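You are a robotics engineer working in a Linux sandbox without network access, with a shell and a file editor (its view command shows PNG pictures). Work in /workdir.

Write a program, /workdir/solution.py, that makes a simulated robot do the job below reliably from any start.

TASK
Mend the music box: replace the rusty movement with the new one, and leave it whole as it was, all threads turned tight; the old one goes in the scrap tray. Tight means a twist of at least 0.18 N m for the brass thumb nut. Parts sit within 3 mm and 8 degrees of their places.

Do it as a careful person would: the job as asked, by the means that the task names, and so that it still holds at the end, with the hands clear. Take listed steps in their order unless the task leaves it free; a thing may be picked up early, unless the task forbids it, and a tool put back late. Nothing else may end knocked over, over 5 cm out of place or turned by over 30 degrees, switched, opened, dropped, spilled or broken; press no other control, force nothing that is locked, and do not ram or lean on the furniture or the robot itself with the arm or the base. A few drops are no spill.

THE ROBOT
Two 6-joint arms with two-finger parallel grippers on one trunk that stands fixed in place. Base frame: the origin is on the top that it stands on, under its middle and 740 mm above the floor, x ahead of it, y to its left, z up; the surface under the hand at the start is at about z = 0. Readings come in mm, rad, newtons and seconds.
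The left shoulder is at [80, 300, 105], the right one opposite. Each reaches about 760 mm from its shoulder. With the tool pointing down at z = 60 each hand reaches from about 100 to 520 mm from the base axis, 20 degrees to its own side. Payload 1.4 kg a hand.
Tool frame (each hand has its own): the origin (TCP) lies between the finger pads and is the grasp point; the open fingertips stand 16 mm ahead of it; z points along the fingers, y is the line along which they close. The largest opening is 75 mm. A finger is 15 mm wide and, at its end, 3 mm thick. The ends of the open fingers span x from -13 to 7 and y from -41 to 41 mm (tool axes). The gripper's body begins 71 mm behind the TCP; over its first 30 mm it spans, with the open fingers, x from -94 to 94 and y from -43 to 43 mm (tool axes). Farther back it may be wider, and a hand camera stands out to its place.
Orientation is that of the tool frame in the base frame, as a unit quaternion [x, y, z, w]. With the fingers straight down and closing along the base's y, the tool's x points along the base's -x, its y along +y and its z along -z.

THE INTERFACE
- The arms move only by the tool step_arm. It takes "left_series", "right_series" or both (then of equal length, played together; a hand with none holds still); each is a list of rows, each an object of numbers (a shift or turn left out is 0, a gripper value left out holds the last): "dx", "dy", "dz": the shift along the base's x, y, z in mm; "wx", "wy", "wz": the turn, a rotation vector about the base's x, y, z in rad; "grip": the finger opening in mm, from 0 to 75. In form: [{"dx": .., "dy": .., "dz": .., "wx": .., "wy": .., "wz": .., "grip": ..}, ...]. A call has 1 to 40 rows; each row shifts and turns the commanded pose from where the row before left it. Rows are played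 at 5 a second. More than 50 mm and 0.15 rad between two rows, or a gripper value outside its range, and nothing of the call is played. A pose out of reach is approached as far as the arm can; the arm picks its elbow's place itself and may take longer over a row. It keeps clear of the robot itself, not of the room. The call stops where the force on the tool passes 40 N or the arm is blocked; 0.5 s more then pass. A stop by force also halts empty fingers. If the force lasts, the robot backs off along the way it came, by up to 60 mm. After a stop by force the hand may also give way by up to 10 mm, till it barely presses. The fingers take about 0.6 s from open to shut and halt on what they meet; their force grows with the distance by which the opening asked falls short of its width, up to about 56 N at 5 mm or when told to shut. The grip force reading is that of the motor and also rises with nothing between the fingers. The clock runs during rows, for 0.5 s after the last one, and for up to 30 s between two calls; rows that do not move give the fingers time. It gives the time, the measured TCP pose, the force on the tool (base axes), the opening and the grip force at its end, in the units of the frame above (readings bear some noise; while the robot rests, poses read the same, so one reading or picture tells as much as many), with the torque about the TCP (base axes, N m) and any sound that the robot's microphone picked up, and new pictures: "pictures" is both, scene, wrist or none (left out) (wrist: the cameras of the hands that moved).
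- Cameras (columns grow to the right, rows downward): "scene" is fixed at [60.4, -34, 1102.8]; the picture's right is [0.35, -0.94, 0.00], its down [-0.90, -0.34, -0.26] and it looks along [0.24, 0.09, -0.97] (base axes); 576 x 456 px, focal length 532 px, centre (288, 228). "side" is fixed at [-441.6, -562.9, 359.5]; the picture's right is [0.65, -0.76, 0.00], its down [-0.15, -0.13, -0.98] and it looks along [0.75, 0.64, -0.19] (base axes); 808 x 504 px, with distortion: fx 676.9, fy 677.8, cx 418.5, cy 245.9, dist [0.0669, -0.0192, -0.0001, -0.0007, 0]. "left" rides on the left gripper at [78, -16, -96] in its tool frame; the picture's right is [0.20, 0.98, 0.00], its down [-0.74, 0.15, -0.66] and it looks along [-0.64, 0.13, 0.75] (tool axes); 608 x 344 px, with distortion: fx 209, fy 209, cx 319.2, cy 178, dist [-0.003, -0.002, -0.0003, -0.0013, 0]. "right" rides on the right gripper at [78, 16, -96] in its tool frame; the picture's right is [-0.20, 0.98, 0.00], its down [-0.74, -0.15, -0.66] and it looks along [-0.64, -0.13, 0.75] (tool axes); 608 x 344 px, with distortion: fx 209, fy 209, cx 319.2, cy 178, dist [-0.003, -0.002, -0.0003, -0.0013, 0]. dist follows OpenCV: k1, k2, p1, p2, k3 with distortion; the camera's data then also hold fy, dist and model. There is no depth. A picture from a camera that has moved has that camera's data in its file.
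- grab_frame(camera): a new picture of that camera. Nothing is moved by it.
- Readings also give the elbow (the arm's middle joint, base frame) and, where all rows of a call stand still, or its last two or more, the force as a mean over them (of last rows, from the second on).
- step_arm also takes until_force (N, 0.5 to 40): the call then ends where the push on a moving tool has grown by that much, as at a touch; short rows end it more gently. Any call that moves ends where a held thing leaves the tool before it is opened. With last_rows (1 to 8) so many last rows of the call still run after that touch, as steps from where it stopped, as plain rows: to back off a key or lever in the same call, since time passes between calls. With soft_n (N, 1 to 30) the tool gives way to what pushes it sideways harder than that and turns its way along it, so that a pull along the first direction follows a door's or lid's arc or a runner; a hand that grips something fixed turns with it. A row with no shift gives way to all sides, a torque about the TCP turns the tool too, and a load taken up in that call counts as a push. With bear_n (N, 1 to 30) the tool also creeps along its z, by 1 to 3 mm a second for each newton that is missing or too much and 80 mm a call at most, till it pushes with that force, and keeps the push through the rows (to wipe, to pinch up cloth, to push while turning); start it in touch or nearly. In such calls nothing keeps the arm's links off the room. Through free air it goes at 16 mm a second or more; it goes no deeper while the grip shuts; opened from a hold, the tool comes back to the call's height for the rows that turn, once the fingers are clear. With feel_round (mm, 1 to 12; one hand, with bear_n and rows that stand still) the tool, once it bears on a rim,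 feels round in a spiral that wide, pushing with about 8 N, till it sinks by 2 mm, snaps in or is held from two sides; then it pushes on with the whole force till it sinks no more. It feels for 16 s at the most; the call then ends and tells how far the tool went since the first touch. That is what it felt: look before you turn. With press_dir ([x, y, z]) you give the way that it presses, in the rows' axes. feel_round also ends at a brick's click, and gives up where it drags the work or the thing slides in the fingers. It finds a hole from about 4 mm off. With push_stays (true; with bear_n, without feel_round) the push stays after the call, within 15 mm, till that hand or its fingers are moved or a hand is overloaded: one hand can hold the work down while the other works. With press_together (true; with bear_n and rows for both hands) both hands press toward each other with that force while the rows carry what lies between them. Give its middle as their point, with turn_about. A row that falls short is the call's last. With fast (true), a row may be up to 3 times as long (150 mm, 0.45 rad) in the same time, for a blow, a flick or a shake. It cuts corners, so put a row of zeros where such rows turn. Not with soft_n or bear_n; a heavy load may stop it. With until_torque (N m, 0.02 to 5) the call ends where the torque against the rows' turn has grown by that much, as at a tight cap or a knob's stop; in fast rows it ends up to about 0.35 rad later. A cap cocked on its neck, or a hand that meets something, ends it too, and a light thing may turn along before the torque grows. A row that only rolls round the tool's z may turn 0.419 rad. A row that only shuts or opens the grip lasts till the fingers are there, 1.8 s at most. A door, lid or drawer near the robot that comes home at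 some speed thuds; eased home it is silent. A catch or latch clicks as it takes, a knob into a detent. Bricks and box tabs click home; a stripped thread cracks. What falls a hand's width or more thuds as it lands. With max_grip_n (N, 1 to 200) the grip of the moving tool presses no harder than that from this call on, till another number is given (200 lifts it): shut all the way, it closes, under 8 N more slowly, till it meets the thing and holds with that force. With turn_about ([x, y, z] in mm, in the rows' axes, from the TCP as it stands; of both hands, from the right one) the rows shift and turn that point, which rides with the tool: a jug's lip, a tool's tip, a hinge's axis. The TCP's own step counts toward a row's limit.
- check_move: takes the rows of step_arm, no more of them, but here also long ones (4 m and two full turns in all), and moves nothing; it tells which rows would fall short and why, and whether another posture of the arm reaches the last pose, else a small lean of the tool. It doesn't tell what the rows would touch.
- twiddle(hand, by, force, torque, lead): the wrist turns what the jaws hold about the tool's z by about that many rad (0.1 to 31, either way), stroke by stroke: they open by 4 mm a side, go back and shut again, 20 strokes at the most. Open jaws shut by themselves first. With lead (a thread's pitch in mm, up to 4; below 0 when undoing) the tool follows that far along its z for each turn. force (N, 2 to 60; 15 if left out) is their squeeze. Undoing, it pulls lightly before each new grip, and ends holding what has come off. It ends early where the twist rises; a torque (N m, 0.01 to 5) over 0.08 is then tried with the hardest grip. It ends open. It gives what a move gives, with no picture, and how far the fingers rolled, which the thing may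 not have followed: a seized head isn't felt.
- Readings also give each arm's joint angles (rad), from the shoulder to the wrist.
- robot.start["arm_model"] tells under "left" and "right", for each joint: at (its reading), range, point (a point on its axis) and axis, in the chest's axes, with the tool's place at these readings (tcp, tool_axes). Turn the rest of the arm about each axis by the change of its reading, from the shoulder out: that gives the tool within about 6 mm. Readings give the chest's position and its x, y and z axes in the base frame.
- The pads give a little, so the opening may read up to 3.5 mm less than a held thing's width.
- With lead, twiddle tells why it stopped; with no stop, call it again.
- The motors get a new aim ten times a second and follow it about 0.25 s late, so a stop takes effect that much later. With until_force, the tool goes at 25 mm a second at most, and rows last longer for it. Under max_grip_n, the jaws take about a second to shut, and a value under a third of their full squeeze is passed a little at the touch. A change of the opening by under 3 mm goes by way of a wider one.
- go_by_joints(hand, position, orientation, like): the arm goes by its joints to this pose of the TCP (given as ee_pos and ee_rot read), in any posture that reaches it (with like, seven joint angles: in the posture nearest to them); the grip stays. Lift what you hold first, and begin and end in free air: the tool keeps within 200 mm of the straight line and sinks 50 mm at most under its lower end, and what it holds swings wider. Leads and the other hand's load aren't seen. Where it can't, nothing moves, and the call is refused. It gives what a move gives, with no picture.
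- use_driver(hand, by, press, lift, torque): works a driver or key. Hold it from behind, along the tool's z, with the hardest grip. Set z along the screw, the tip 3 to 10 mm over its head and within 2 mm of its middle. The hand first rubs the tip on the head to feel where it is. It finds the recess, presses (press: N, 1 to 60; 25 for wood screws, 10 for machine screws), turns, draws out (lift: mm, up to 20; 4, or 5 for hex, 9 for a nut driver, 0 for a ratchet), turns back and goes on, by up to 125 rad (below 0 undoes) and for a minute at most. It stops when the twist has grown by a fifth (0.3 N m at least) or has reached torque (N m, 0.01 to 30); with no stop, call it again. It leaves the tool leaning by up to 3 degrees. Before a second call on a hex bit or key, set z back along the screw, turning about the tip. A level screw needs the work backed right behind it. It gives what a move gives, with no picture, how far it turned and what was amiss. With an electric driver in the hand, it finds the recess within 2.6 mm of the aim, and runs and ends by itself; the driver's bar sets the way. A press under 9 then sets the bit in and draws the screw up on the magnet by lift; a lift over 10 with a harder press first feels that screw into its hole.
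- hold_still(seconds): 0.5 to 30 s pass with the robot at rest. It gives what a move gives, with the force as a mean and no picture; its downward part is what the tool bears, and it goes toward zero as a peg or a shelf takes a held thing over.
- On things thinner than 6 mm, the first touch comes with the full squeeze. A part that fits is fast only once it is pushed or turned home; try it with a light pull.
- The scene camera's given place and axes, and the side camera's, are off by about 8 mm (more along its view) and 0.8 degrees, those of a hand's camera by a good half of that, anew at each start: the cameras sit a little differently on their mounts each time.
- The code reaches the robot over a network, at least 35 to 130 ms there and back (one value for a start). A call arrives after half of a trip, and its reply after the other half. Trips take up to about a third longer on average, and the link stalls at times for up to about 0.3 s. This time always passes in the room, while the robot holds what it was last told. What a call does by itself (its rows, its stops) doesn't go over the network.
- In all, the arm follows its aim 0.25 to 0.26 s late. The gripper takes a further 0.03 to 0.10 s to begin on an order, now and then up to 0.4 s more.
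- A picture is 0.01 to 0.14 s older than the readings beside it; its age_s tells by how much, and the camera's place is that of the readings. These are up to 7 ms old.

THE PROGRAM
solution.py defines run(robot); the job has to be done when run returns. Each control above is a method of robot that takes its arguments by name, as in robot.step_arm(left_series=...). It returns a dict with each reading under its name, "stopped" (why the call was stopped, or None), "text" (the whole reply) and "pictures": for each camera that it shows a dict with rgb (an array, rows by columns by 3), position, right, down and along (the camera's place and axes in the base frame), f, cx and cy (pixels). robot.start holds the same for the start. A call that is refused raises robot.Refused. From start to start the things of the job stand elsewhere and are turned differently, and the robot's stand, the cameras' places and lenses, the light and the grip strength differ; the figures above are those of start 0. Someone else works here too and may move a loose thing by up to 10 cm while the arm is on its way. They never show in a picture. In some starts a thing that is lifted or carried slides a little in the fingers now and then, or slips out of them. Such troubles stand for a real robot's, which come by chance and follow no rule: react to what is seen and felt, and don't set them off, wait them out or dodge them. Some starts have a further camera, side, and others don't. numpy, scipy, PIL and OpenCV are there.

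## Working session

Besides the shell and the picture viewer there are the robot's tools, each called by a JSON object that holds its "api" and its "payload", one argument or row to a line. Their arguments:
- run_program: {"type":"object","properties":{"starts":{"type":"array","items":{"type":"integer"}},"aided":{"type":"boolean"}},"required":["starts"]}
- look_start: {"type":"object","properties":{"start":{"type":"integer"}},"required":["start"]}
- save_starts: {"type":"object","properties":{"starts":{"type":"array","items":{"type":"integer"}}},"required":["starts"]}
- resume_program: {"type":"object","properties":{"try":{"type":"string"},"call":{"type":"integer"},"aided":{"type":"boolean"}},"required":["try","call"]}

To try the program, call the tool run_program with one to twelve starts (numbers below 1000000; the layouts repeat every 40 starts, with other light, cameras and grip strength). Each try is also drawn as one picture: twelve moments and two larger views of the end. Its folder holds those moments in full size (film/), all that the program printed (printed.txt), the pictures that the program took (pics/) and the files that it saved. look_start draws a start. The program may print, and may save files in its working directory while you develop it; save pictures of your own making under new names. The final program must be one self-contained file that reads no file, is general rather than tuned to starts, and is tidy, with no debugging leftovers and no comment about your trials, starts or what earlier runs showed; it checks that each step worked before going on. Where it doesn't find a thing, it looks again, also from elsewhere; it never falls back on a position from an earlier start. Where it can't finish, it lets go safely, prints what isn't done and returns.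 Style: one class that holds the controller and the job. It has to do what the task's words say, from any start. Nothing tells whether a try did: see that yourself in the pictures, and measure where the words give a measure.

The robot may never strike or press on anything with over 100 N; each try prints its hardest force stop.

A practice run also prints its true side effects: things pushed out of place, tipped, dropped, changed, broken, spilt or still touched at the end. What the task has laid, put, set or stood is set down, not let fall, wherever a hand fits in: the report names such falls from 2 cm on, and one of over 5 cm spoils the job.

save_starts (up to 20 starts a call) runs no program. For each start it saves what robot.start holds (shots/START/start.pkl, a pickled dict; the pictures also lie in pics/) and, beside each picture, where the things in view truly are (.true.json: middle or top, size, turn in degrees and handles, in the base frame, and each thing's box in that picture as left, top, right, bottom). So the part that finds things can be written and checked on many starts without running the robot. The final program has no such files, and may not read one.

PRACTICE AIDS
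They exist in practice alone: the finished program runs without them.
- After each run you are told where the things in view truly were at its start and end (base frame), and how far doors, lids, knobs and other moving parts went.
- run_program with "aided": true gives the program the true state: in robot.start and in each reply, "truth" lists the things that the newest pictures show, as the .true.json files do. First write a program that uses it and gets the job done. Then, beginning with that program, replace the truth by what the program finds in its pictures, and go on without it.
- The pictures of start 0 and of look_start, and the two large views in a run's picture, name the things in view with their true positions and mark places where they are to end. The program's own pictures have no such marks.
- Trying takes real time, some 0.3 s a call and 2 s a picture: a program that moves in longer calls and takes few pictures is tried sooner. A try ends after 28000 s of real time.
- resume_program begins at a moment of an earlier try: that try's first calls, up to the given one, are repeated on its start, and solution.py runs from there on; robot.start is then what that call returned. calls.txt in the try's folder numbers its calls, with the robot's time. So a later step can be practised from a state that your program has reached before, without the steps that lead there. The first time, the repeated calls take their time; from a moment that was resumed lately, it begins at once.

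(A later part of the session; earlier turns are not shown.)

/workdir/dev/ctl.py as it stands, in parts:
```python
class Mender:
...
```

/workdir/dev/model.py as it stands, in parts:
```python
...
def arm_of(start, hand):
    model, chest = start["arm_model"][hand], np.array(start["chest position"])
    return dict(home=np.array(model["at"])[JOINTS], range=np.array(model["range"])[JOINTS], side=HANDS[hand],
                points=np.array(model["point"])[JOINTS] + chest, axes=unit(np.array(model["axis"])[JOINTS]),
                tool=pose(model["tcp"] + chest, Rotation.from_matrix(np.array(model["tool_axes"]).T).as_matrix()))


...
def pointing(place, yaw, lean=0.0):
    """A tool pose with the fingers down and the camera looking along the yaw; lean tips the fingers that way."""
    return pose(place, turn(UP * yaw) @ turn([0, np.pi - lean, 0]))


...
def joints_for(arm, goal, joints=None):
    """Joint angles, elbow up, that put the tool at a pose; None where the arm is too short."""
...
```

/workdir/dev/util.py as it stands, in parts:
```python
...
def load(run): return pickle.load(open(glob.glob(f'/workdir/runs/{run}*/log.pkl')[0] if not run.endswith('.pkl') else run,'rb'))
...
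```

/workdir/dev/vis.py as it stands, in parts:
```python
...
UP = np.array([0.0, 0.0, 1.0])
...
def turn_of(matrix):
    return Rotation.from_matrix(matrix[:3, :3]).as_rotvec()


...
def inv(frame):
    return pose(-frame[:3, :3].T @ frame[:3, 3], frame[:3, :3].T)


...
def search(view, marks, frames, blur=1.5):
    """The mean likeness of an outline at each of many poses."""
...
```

View /workdir/v/b.png

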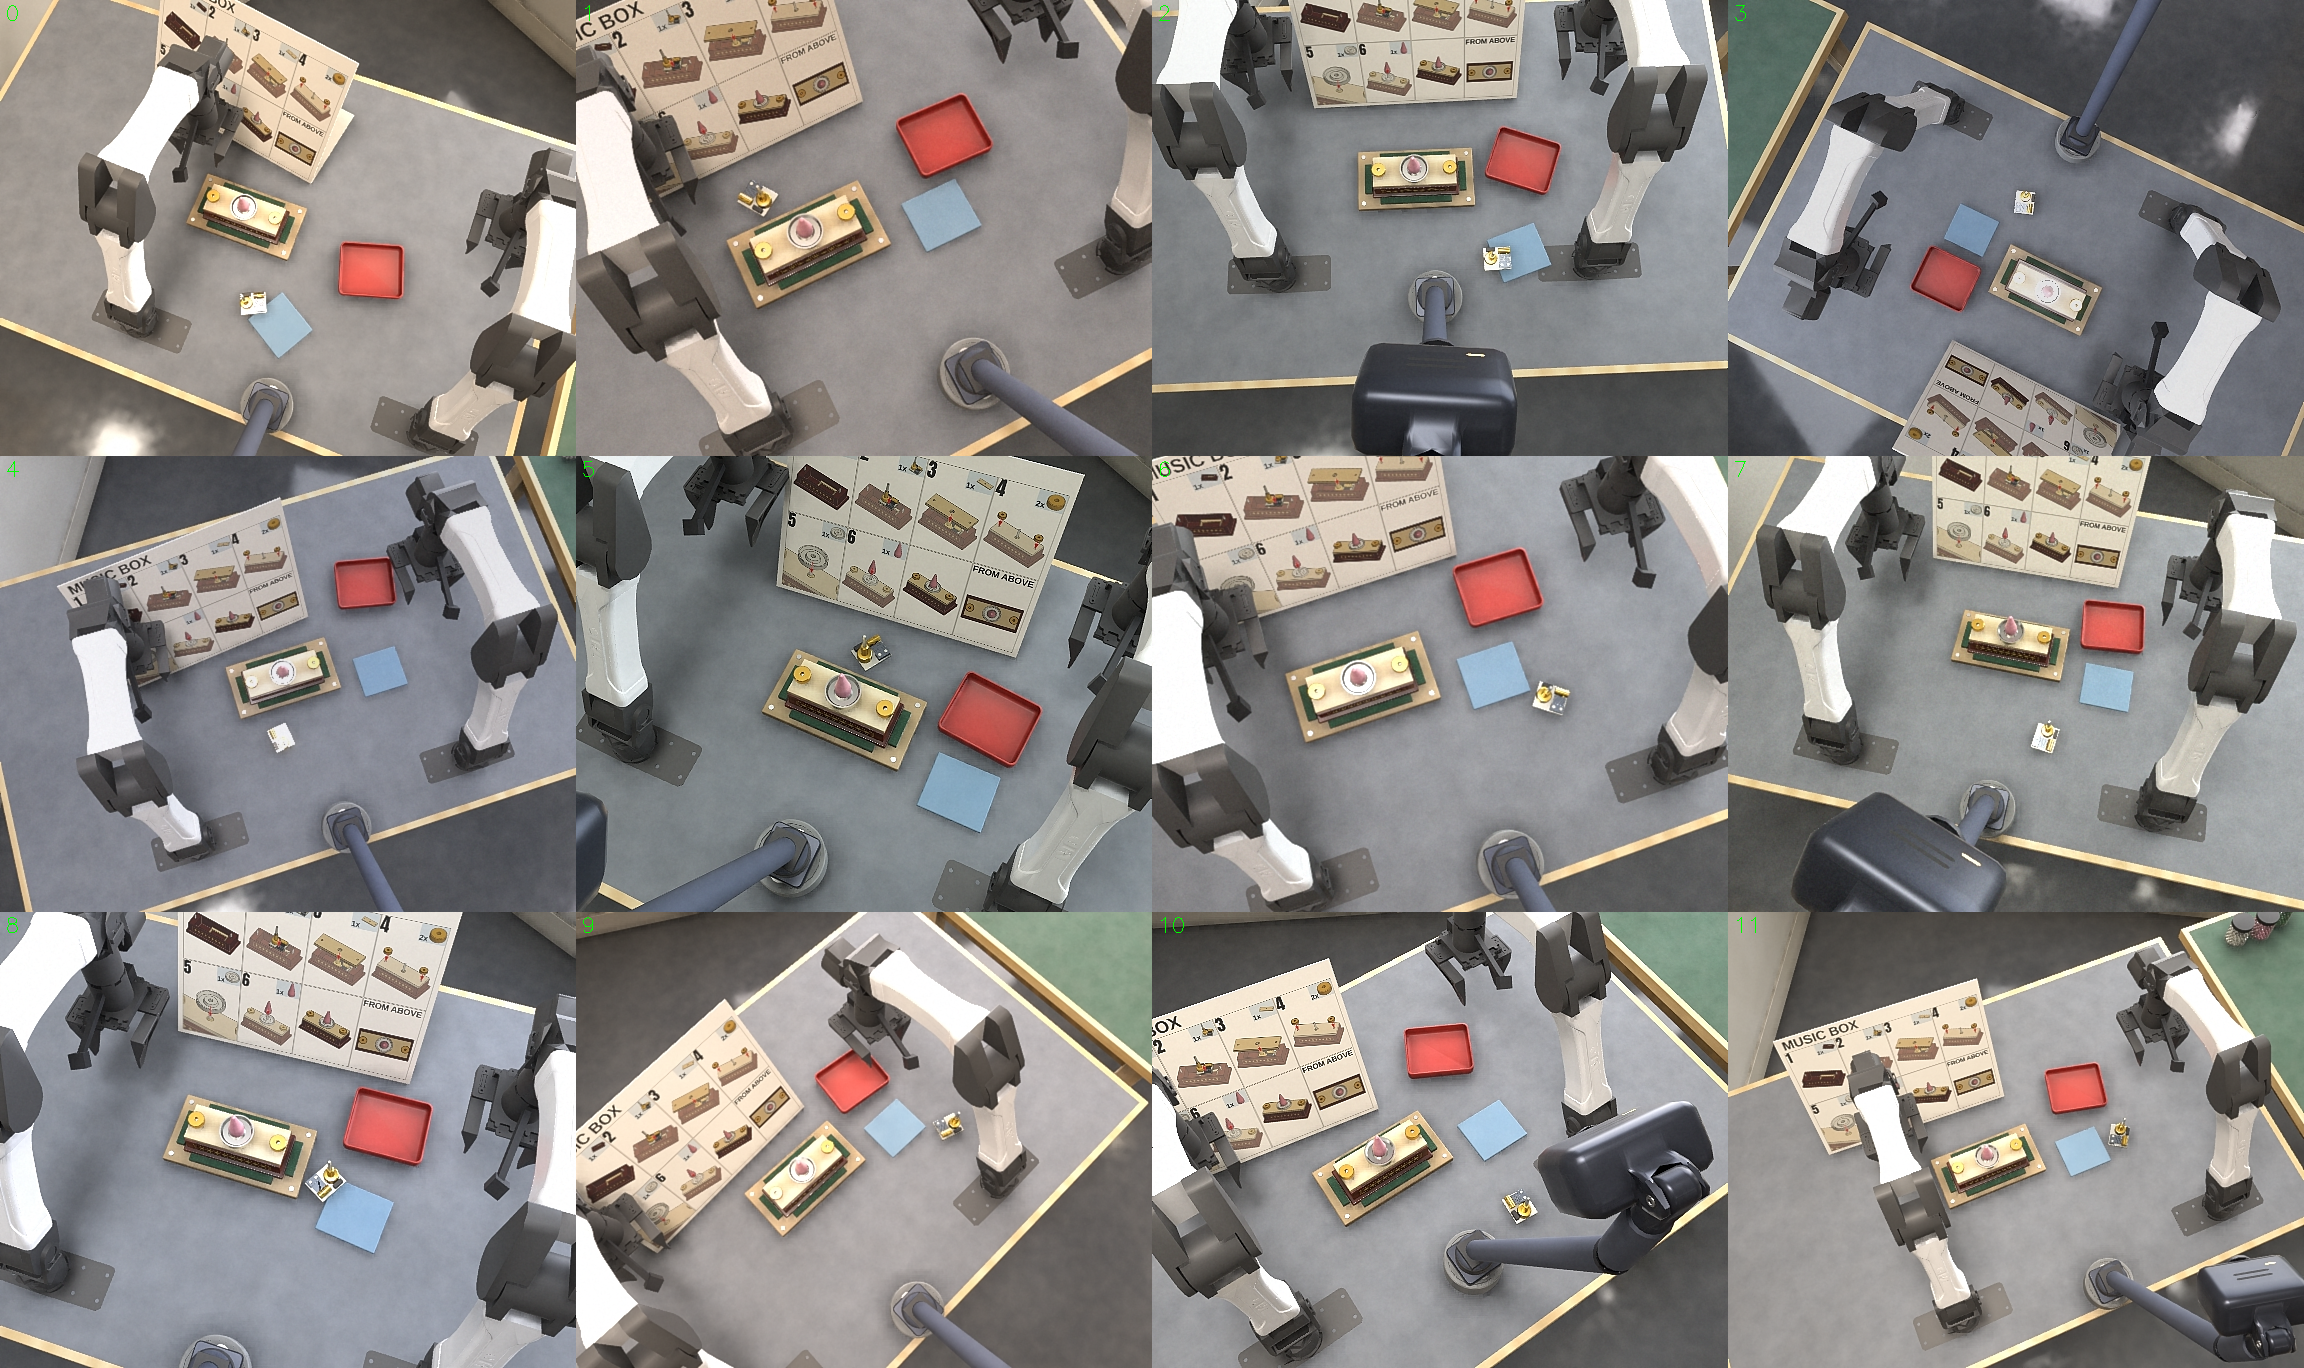

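```bash
cd /workdir; python3 - <<'E'
import json,glob,pickle,numpy as np
for s in range(40):
    T={}
    for f in glob.glob(f'shots/{s}/pics/*.true.json'):
        for t in json.load(open(f))['things']: T[t['name']]=t
    g=lambda n:(tuple(int(v) for v in T[n]['centre'][:2])+(int(T[n]['yaw']),)) if n in T else None
    st=pickle.load(open(f'shots/{s}/start.pkl','rb'))
    print(s,g('music box case')[:2],'new',g('new movement'),T['new movement']['tilt'],'tray',g('scrap tray'),'mat',g('blue parts mat'),'leaf',g('leaflet'),[int(v) for v in st['chest position']])
print(st['arm_model']['left']['range'], st['arm_model']['left']['point'],st['arm_model']['left']['at'])
E
cat > dev/ex9.py <<'E'
def run(robot):
    m=Mender(robot); h='left'; arm=m.arms[h]; o=arm['points'][0]*(1,1,0); out=open('map.txt','w')
    def row(a,b): return dict(zip(("dx","dy","dz","wx","wy","wz"),np.r_[b[:3,3]-a[:3,3],turn_of(b@inv(a))].tolist()))
    for az in (-1.0,):
      for lean in (0,-0.3,0.3):
        for z in (40,85,125):
            for sw in (-2,-1.5,-1,-0.5,0,0.5,1,1.5,2):
                d=np.array([np.cos(az),np.sin(az),0])
                fr=[m.aim[h],pointing(o+d*280+UP*z,az),pointing(o+d*280+UP*z,az+sw,lean)]+[pointing(o+d*r+UP*z,az+sw,lean) for r in range(240,60,-5)]
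                r=robot.check_move(left_series=[row(a,b) for a,b in zip(fr,fr[1:])])
                print(az,lean,z,sw,{k:v for k,v in r.items()},file=out,flush=True)
E
cat dev/vis.py dev/model.py dev/ctl.py dev/harness.py dev/ex9.py > solution.py
```

```text
0 (340, 180) new (175, 101, -65) 6 tray (321, -104, -74) mat (152, 32, -120) leaf (591, 266, -101) [0, 0, 104]
1 (290, 130) new (396, 172, 34) 0 tray (357, -147, -92) mat (240, -80, -90) leaf (567, 155, -88) [0, 0, 104]
2 (240, 30) new (73, -122, -89) 0 tray (268, -186, -111) mat (84, -165, -72) leaf (502, 27, -89) [0, 0, 104]
3 (340, 80) new (180, -48, 19) 0 tray (414, -133, -90) mat (290, -130, -90) leaf (631, 148, -91) [0, 0, 105]
4 (340, 30) new (217, 73, 8) 0 tray (492, -212, -102) mat (290, -180, -90) leaf (532, 152, -84) [0, 0, 105]
5 (240, 30) new (347, 32, -32) 0 tray (313, -183, -96) mat (190, -180, -90) leaf (512, 32, -85) [0, 0, 105]
6 (340, 130) new (222, -157, -127) 0 tray (429, -137, -91) mat (290, -80, -90) leaf (606, 118, -90) [0, 0, 105]
7 (340, 30) new (159, -77, 174) 0 tray (425, -172, -85) mat (290, -180, -90) leaf (619, 41, -89) [0, 0, 105]
8 (340, 80) new (320, -68, 148) 7 tray (442, -144, -89) mat (283, -131, -97) leaf (620, 52, -88) [0, 0, 105]
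9 (340, -20) new (213, -315, 73) 0 tray (433, -240, -96) mat (290, -230, -90) leaf (541, 94, -86) [0, 0, 105]
10 (240, 30) new (39, -130, -5) 0 tray (390, -193, -118) mat (190, -180, -90) leaf (479, 164, -100) [0, 0, 105]
11 (340, 130) new (291, -172, 146) 0 tray (435, -129, -103) mat (290, -80, -90) leaf (591, 237, -93) [0, 0, 104]
12 (340, -20) new (216, -280, -153) 6 tray (423, -249, -99) mat (278, -254, -69) leaf (614, -106, -87) [0, 0, 104]
13 (290, 30) new (60, -97, 18) 0 tray (432, -189, -94) mat (240, -180, -90) leaf (483, 121, -93) [0, 0, 105]
14 (240, 80) new (119, -180, -16) 0 tray (392, -166, -99) mat (144, -148, -63) leaf (480, 167, -105) [0, 0, 105]
15 (190, 30) new (25, -146, -98) 0 tray (192, -232, -89) mat (64, -172, -99) leaf (463, 86, -96) [0, 0, 104]
16 (240, 80) new (138, -131, 81) 8 tray (352, -156, -116) mat (199, -150, -96) leaf (442, 162, -87) [0, 0, 105]
17 (240, 130) new (124, 188, 168) 0 tray (348, -138, -83) mat (190, -80, -90) leaf (445, 220, -74) [0, 0, 104]
18 (340, 130) new (211, 75, 24) 0 tray (421, -66, -80) mat (290, -80, -90) leaf (611, 70, -89) [0, 0, 104]
19 (190, 80) new (286, 95, -68) 0 tray (276, -148, -85) mat (140, -130, -90) leaf (459, 171, -87) [0, 0, 105]
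20 (240, 80) new (126, 38, 83) 0 tray (423, -120, -91) mat (190, -130, -90) leaf (469, 205, -80) [0, 0, 104]
21 (290, 130) new (165, 30, 77) 0 tray (378, -84, -68) mat (240, -80, -90) leaf (522, 227, -90) [0, 0, 104]
22 (340, 80) new (120, -25, -139) 0 tray (421, -159, -97) mat (290, -130, -90) leaf (599, 34, -91) [0, 0, 104]
23 (340, -20) new (181, -188, -5) 0 tray (411, -278, -86) mat (290, -230, -90) leaf (609, -75, -94) [0, 0, 104]
24 (290, -20) new (143, -4, -86) 0 tray (372, -248, -96) mat (240, -230, -90) leaf (556, 20, -91) [0, 0, 105]
25 (240, 130) new (116, 141, 50) 0 tray (373, -127, -107) mat (190, -80, -90) leaf (472, 242, -105) [0, 0, 105]
26 (290, 130) new (83, -75, 73) 7 tray (256, -60, -105) mat (151, -36, -115) leaf (529, 128, -91) [0, 0, 104]
27 (340, 130) new (212, 149, -43) 0 tray (487, -116, -99) mat (290, -80, -90) leaf (606, 205, -94) [0, 0, 104]
28 (340, 80) new (323, -237, 62) 0 tray (425, -145, -90) mat (290, -130, -90) leaf (601, -29, -91) [0, 0, 105]
29 (340, -20) new (231, -267, 153) 5 tray (431, -229, -95) mat (301, -230, -80) leaf (628, -71, -89) [0, 0, 105]
30 (290, -20) new (128, -221, 179) 0 tray (368, -222, -84) mat (240, -230, -90) leaf (560, -14, -91) [0, 0, 105]
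31 (240, 80) new (9, -158, -133) 0 tray (334, -140, -114) mat (190, -130, -90) leaf (449, 205, -90) [0, 0, 105]
32 (190, 30) new (143, -134, -159) 0 tray (284, -237, -105) mat (128, -154, -106) leaf (475, 66, -90) [0, 0, 105]
33 (190, 130) new (29, -130, 17) 0 tray (365, -69, -81) mat (140, -80, -90) leaf (470, 241, -90) [0, 0, 104]
34 (340, 80) new (262, -132, -28) 0 tray (411, -194, -74) mat (273, -118, -96) leaf (589, 194, -99) [0, 0, 105]
35 (290, 80) new (398, 19, 165) 0 tray (361, -194, -92) mat (240, -130, -90) leaf (564, 66, -88) [0, 0, 105]
36 (340, 180) new (195, 51, 111) 0 tray (430, -83, -121) mat (214, 72, -74) leaf (591, 263, -78) [0, 0, 105]
37 (340, 30) new (159, -112, -63) 0 tray (430, -181, -78) mat (290, -180, -90) leaf (617, -19, -89) [0, 0, 105]
38 (240, 180) new (116, 144, 163) 0 tray (360, -58, -105) mat (190, -30, -90) leaf (437, 264, -79) [0, 0, 105]
39 (340, -20) new (175, -67, 132) 0 tray (433, -267, -83) mat (290, -230, -90) leaf (622, -59, -88) [0, 0, 105]
[[-2.58309, 3.01942], [-1.53589, 2.05949], [0.0, 0.0], [0.03491, 3.05433], [-1.53589, 1.53589], [0.03491, 3.10669], [-2.05949, 2.05949]] [[60.0, 300.0, -40.9], [80.0, 299.8, 0.0], [80.0, 299.8, 0.0], [192.3, 298.9, 238.9], [444.3, 296.9, 250.3], [482.9, 296.7, 175.8], [442.9, 296.8, 141.0]] [0.00785, 0.43947, 0.0, 1.32645, 1.38841, 1.56486, 0.01012]
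```

{"api": "run_program", "payload": {
  "starts": [38]
}}

```text
start 38: the program ran to its end; ended at 6 s after 81 calls; force stops 0; side effects: none; picture: runs/013_start38/film.png
truly, at the start (base frame, mm): new movement middle [116.0, 144.0, 37.0], turned 163.0 degrees; pale wooden cover middle [240.0, 180.0, 58.0], turned -90.0 degrees; silver ring dish middle [240.0, 180.0, 70.0], turned -90.0 degrees; pink ring cone middle [240.0, 180.0, 103.0], turned -90.0 degrees; brass thumb nut middle [240.0, 247.0, 69.0], turned -90.0 degrees; brass thumb nut middle [240.0, 113.0, 69.0], turned -90.0 degrees; music scrap top [360.0, -58.0, 4.0], turned -105.0 degrees; leaflet middle [437.0, 264.0, 133.0], turned -79.0 degrees; music box case middle [240.0, 180.0, 44.0], turned -90.0 degrees; scrap tray middle [360.0, -58.0, 11.0], turned -105.0 degrees; blue parts mat middle [190.0, -30.0, 3.0], turned -90.0 degrees; white stock tub middle [568.0, -644.0, 35.0], turned -90.0 degrees
truly, at the end (base frame, mm): new movement middle [116.0, 144.0, 37.0], turned 163.0 degrees; pale wooden cover middle [240.0, 180.0, 58.0], turned -90.0 degrees; silver ring dish middle [240.0, 180.0, 70.0], turned -90.0 degrees; pink ring cone middle [240.0, 180.0, 103.0], turned -90.0 degrees; brass thumb nut middle [240.0, 247.0, 69.0], turned -90.0 degrees; brass thumb nut middle [240.0, 113.0, 69.0], turned -90.0 degrees; music scrap top [360.0, -58.0, 4.0], turned -105.0 degrees; leaflet middle [437.0, 264.0, 133.0], turned -79.0 degrees; music box case middle [240.0, 180.0, 44.0], turned -90.0 degrees; scrap tray middle [360.0, -58.0, 11.0], turned -105.0 degrees; blue parts mat middle [190.0, -30.0, 3.0], turned -90.0 degrees; white stock tub middle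 [568.0, -644.0, 35.0], turned -90.0 degrees
```

```bash
cd /workdir; head -c 2500 runs/013*/map.txt; echo; cut -c1-260 runs/013*/map.txt | sed -n '10,14p'
```

```text
-1.0 0 40 -2 {'stopped': None, 'text': "left hand would fall short: row 22, 23, 24, 25, 26, 27, 28, 29, 30, 31, 32, 33, 34, 35, 36, 37, 38 (row 22: the arm would meet the robot's body; short by 7.0 mm and 0.0 rad; no clear posture reaches the last pose from here)", 'left hand would fall short': "row 22, 23, 24, 25, 26, 27, 28, 29, 30, 31, 32, 33, 34, 35, 36, 37, 38 (row 22: the arm would meet the robot's body; short by 7.0 mm and 0.0 rad; no clear posture reaches the last pose from here)", 'pictures': {}}
-1.0 0 40 -1.5 {'stopped': None, 'text': "left hand would fall short: row 23, 24, 25, 26, 27, 28, 29, 30, 31, 32, 33, 34, 35, 36, 37, 38 (row 23: the arm would meet the robot's body; short by 8.0 mm and 0.0 rad; no clear posture reaches the last pose from here)", 'left hand would fall short': "row 23, 24, 25, 26, 27, 28, 29, 30, 31, 32, 33, 34, 35, 36, 37, 38 (row 23: the arm would meet the robot's body; short by 8.0 mm and 0.0 rad; no clear posture reaches the last pose from here)", 'pictures': {}}
-1.0 0 40 -1 {'stopped': None, 'text': "left hand would fall short: row 23, 24, 25, 26, 27, 28, 29, 30, 31, 32, 33, 34, 35, 36, 37, 38 (row 23: the arm would meet the robot's body; short by 3.0 mm and 0.0 rad; no clear posture reaches the last pose from here)", 'left hand would fall short': "row 23, 24, 25, 26, 27, 28, 29, 30, 31, 32, 33, 34, 35, 36, 37, 38 (row 23: the arm would meet the robot's body; short by 3.0 mm and 0.0 rad; no clear posture reaches the last pose from here)", 'pictures': {}}
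-1.0 0 40 -0.5 {'stopped': None, 'text': "left hand would fall short: row 22, 23, 24, 25, 26, 27, 28, 29, 30, 31, 32, 33, 34, 35, 36, 37, 38 (row 22: the arm would meet the robot's body; short by 8.0 mm and 0.0 rad; no clear posture reaches the last pose from here)", 'left hand would fall short': "row 22, 23, 24, 25, 26, 27, 28, 29, 30, 31, 32, 33, 34, 35, 36, 37, 38 (row 22: the arm would meet the robot's body; short by 8.0 mm and 0.0 rad; no clear posture reaches the last pose from here)", 'pictures': {}}
-1.0 0 40 0 {'stopped': None, 'text': "left hand would fall short: row 21, 22, 23, 24, 25, 26, 27, 28, 29, 30, 31, 32, 33, 34, 35, 36, 37, 38 (row 21: the arm would meet the robot's body; short by 7.0 mm and 0.0 rad; no clear posture reaches the last pose from here)", 'left hand would fall short': "row 21, 22, 23, 24, 25, 26, 27, 28, 29, 30, 31, 32, 33, 34, 35, 36, 37, 38 (row 21: the arm would meet the robot's body; short by 7.0 mm and 0.0 rad; no clear posture r
-1.0 0 85 -2 {'stopped': None, 'text': "left hand would fall short: row 26, 27, 28, 29, 30, 31, 32, 33, 34, 35, 36, 37, 38 (row 26: the arm would meet the robot's body; short by 7.0 mm and 0.0 rad; no clear posture reaches the last pose from here)", 'left hand
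-1.0 0 85 -1.5 {'stopped': None, 'text': "left hand would fall short: row 29, 30, 31, 32, 33, 34, 35, 36, 37, 38 (row 29: the arm would meet the robot's body; short by 7.0 mm and 0.0 rad; no clear posture reaches the last pose from here)", 'left hand would fal
-1.0 0 85 -1 {'stopped': None, 'text': "left hand would fall short: row 30, 31, 32, 33, 34, 35, 36, 37, 38 (row 30: the arm would meet the robot's body; short by 5.0 mm and 0.0 rad; no clear posture reaches the last pose from here)", 'left hand would fall shor
-1.0 0 85 -0.5 {'stopped': None, 'text': "left hand would fall short: row 29, 30, 31, 32, 33, 34, 35, 36, 37, 38 (row 29: the arm would meet the robot's body; short by 3.0 mm and 0.0 rad; no clear posture reaches the last pose from here)", 'left hand would fal
-1.0 0 85 0 {'stopped': None, 'text': "left hand would fall short: row 28, 29, 30, 31, 32, 33, 34, 35, 36, 37, 38 (row 28: the arm would meet the robot's body; short by 4.0 mm and 0.0 rad; no clear posture reaches the last pose from here; it does with the tool
```

```bash
cd /workdir; cat > /tmp/n.py <<'E'
exec(open('/workdir/dev/off.py').read())
import re
st=pickle.load(open('/workdir/shots/38/start.pkl','rb')); arm=arm_of(st,'left'); o=arm['points'][0]*(1,1,0)
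cur=None
for l in open(glob.glob('/workdir/runs/013*/map.txt')[0]):
    az,lean,z,sw=map(float,l.split()[:4]); m=re.search(r'\(row (\d+): ([^;]*); short by ([\d.]+)',l)
    if (lean,z)!=cur: print('\nlean',lean,'z',z,end=': '); cur=(lean,z)
    if not m: print('ok',end=' | '); continue
    r=240-5*(int(m[1])-3)+float(m[3])*0.5; d=np.array([np.cos(az),np.sin(az),0]); f=pointing(o+d*r+UP*z,az+sw,lean); q=joints_for(arm,f)
    print('%.0f%s'%(r,'B' if 'body' in m[2] else 'L'),'q3=%.2f'%q[2] if q is not None else '',end=' | ')
E
python3 /tmp/n.py
```

```text
lean 0.0 z 40.0: 148B q3=2.54 | 144B q3=2.50 | 142B q3=2.46 | 149B q3=2.40 | 154B q3=2.37 | 88B q3=2.56 | 114B q3=2.53 | 132B q3=2.53 | 142B q3=2.56 | 
lean 0.0 z 85.0: 128B q3=2.41 | 114B q3=2.40 | 108B q3=2.38 | 112B q3=2.34 | 117B q3=2.32 | 82B q3=2.40 | 108B q3=2.38 | 117B q3=2.39 | 128B q3=2.41 | 
lean 0.0 z 125.0: 113L q3=2.27 | 104B q3=2.25 | 102B q3=2.22 | 82B q3=2.24 | 73B q3=2.25 | 79B q3=2.24 | 102B q3=2.22 | 106B q3=2.24 | 113L q3=2.27 | 
lean -0.3 z 40.0: 174B q3=2.55 | 148B q3=2.46 | 138B q3=2.36 | 128B q3=2.32 | 117B q3=2.33 | 92B q3=2.44 | 97B q3=2.48 | 128B q3=2.51 | 142B q3=2.61 | 
lean -0.3 z 85.0: 134B q3=2.46 | 113B q3=2.39 | 99B q3=2.34 | 92B q3=2.30 | 92B q3=2.28 | 78B q3=2.34 | 102B q3=2.33 | 112B q3=2.39 | 137B q3=2.46 | 
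lean -0.3 z 125.0: 112L q3=2.33 | 103L q3=2.26 | 102B q3=2.18 | 246L q3=1.58 | 246L q3=1.53 | 246L q3=1.58 | 102B q3=2.18 | 103L q3=2.26 | 112L q3=2.33 | 
lean 0.3 z 40.0: 138B q3=2.49 | 142B q3=2.51 | 142B q3=2.55 | 172B q3=2.51 | 193B q3=2.47 | 114B q3=2.62 | 128B q3=2.58 | 138B q3=2.52 | 142B q3=2.48 | 
lean 0.3 z 85.0: 122B q3=2.36 | 118B q3=2.39 | 118B q3=2.42 | 148B q3=2.39 | 166B q3=2.36 | 88B q3=2.47 | 114B q3=2.42 | 118B q3=2.39 | 123B q3=2.36 | 
lean 0.3 z 125.0: 163L q3=2.11 | 108L q3=2.24 | 98B q3=2.27 | 74B q3=2.30 | 99B q3=2.29 | 72B q3=2.31 | 94B q3=2.27 | 108L q3=2.24 | 163L q3=2.11 | 
```

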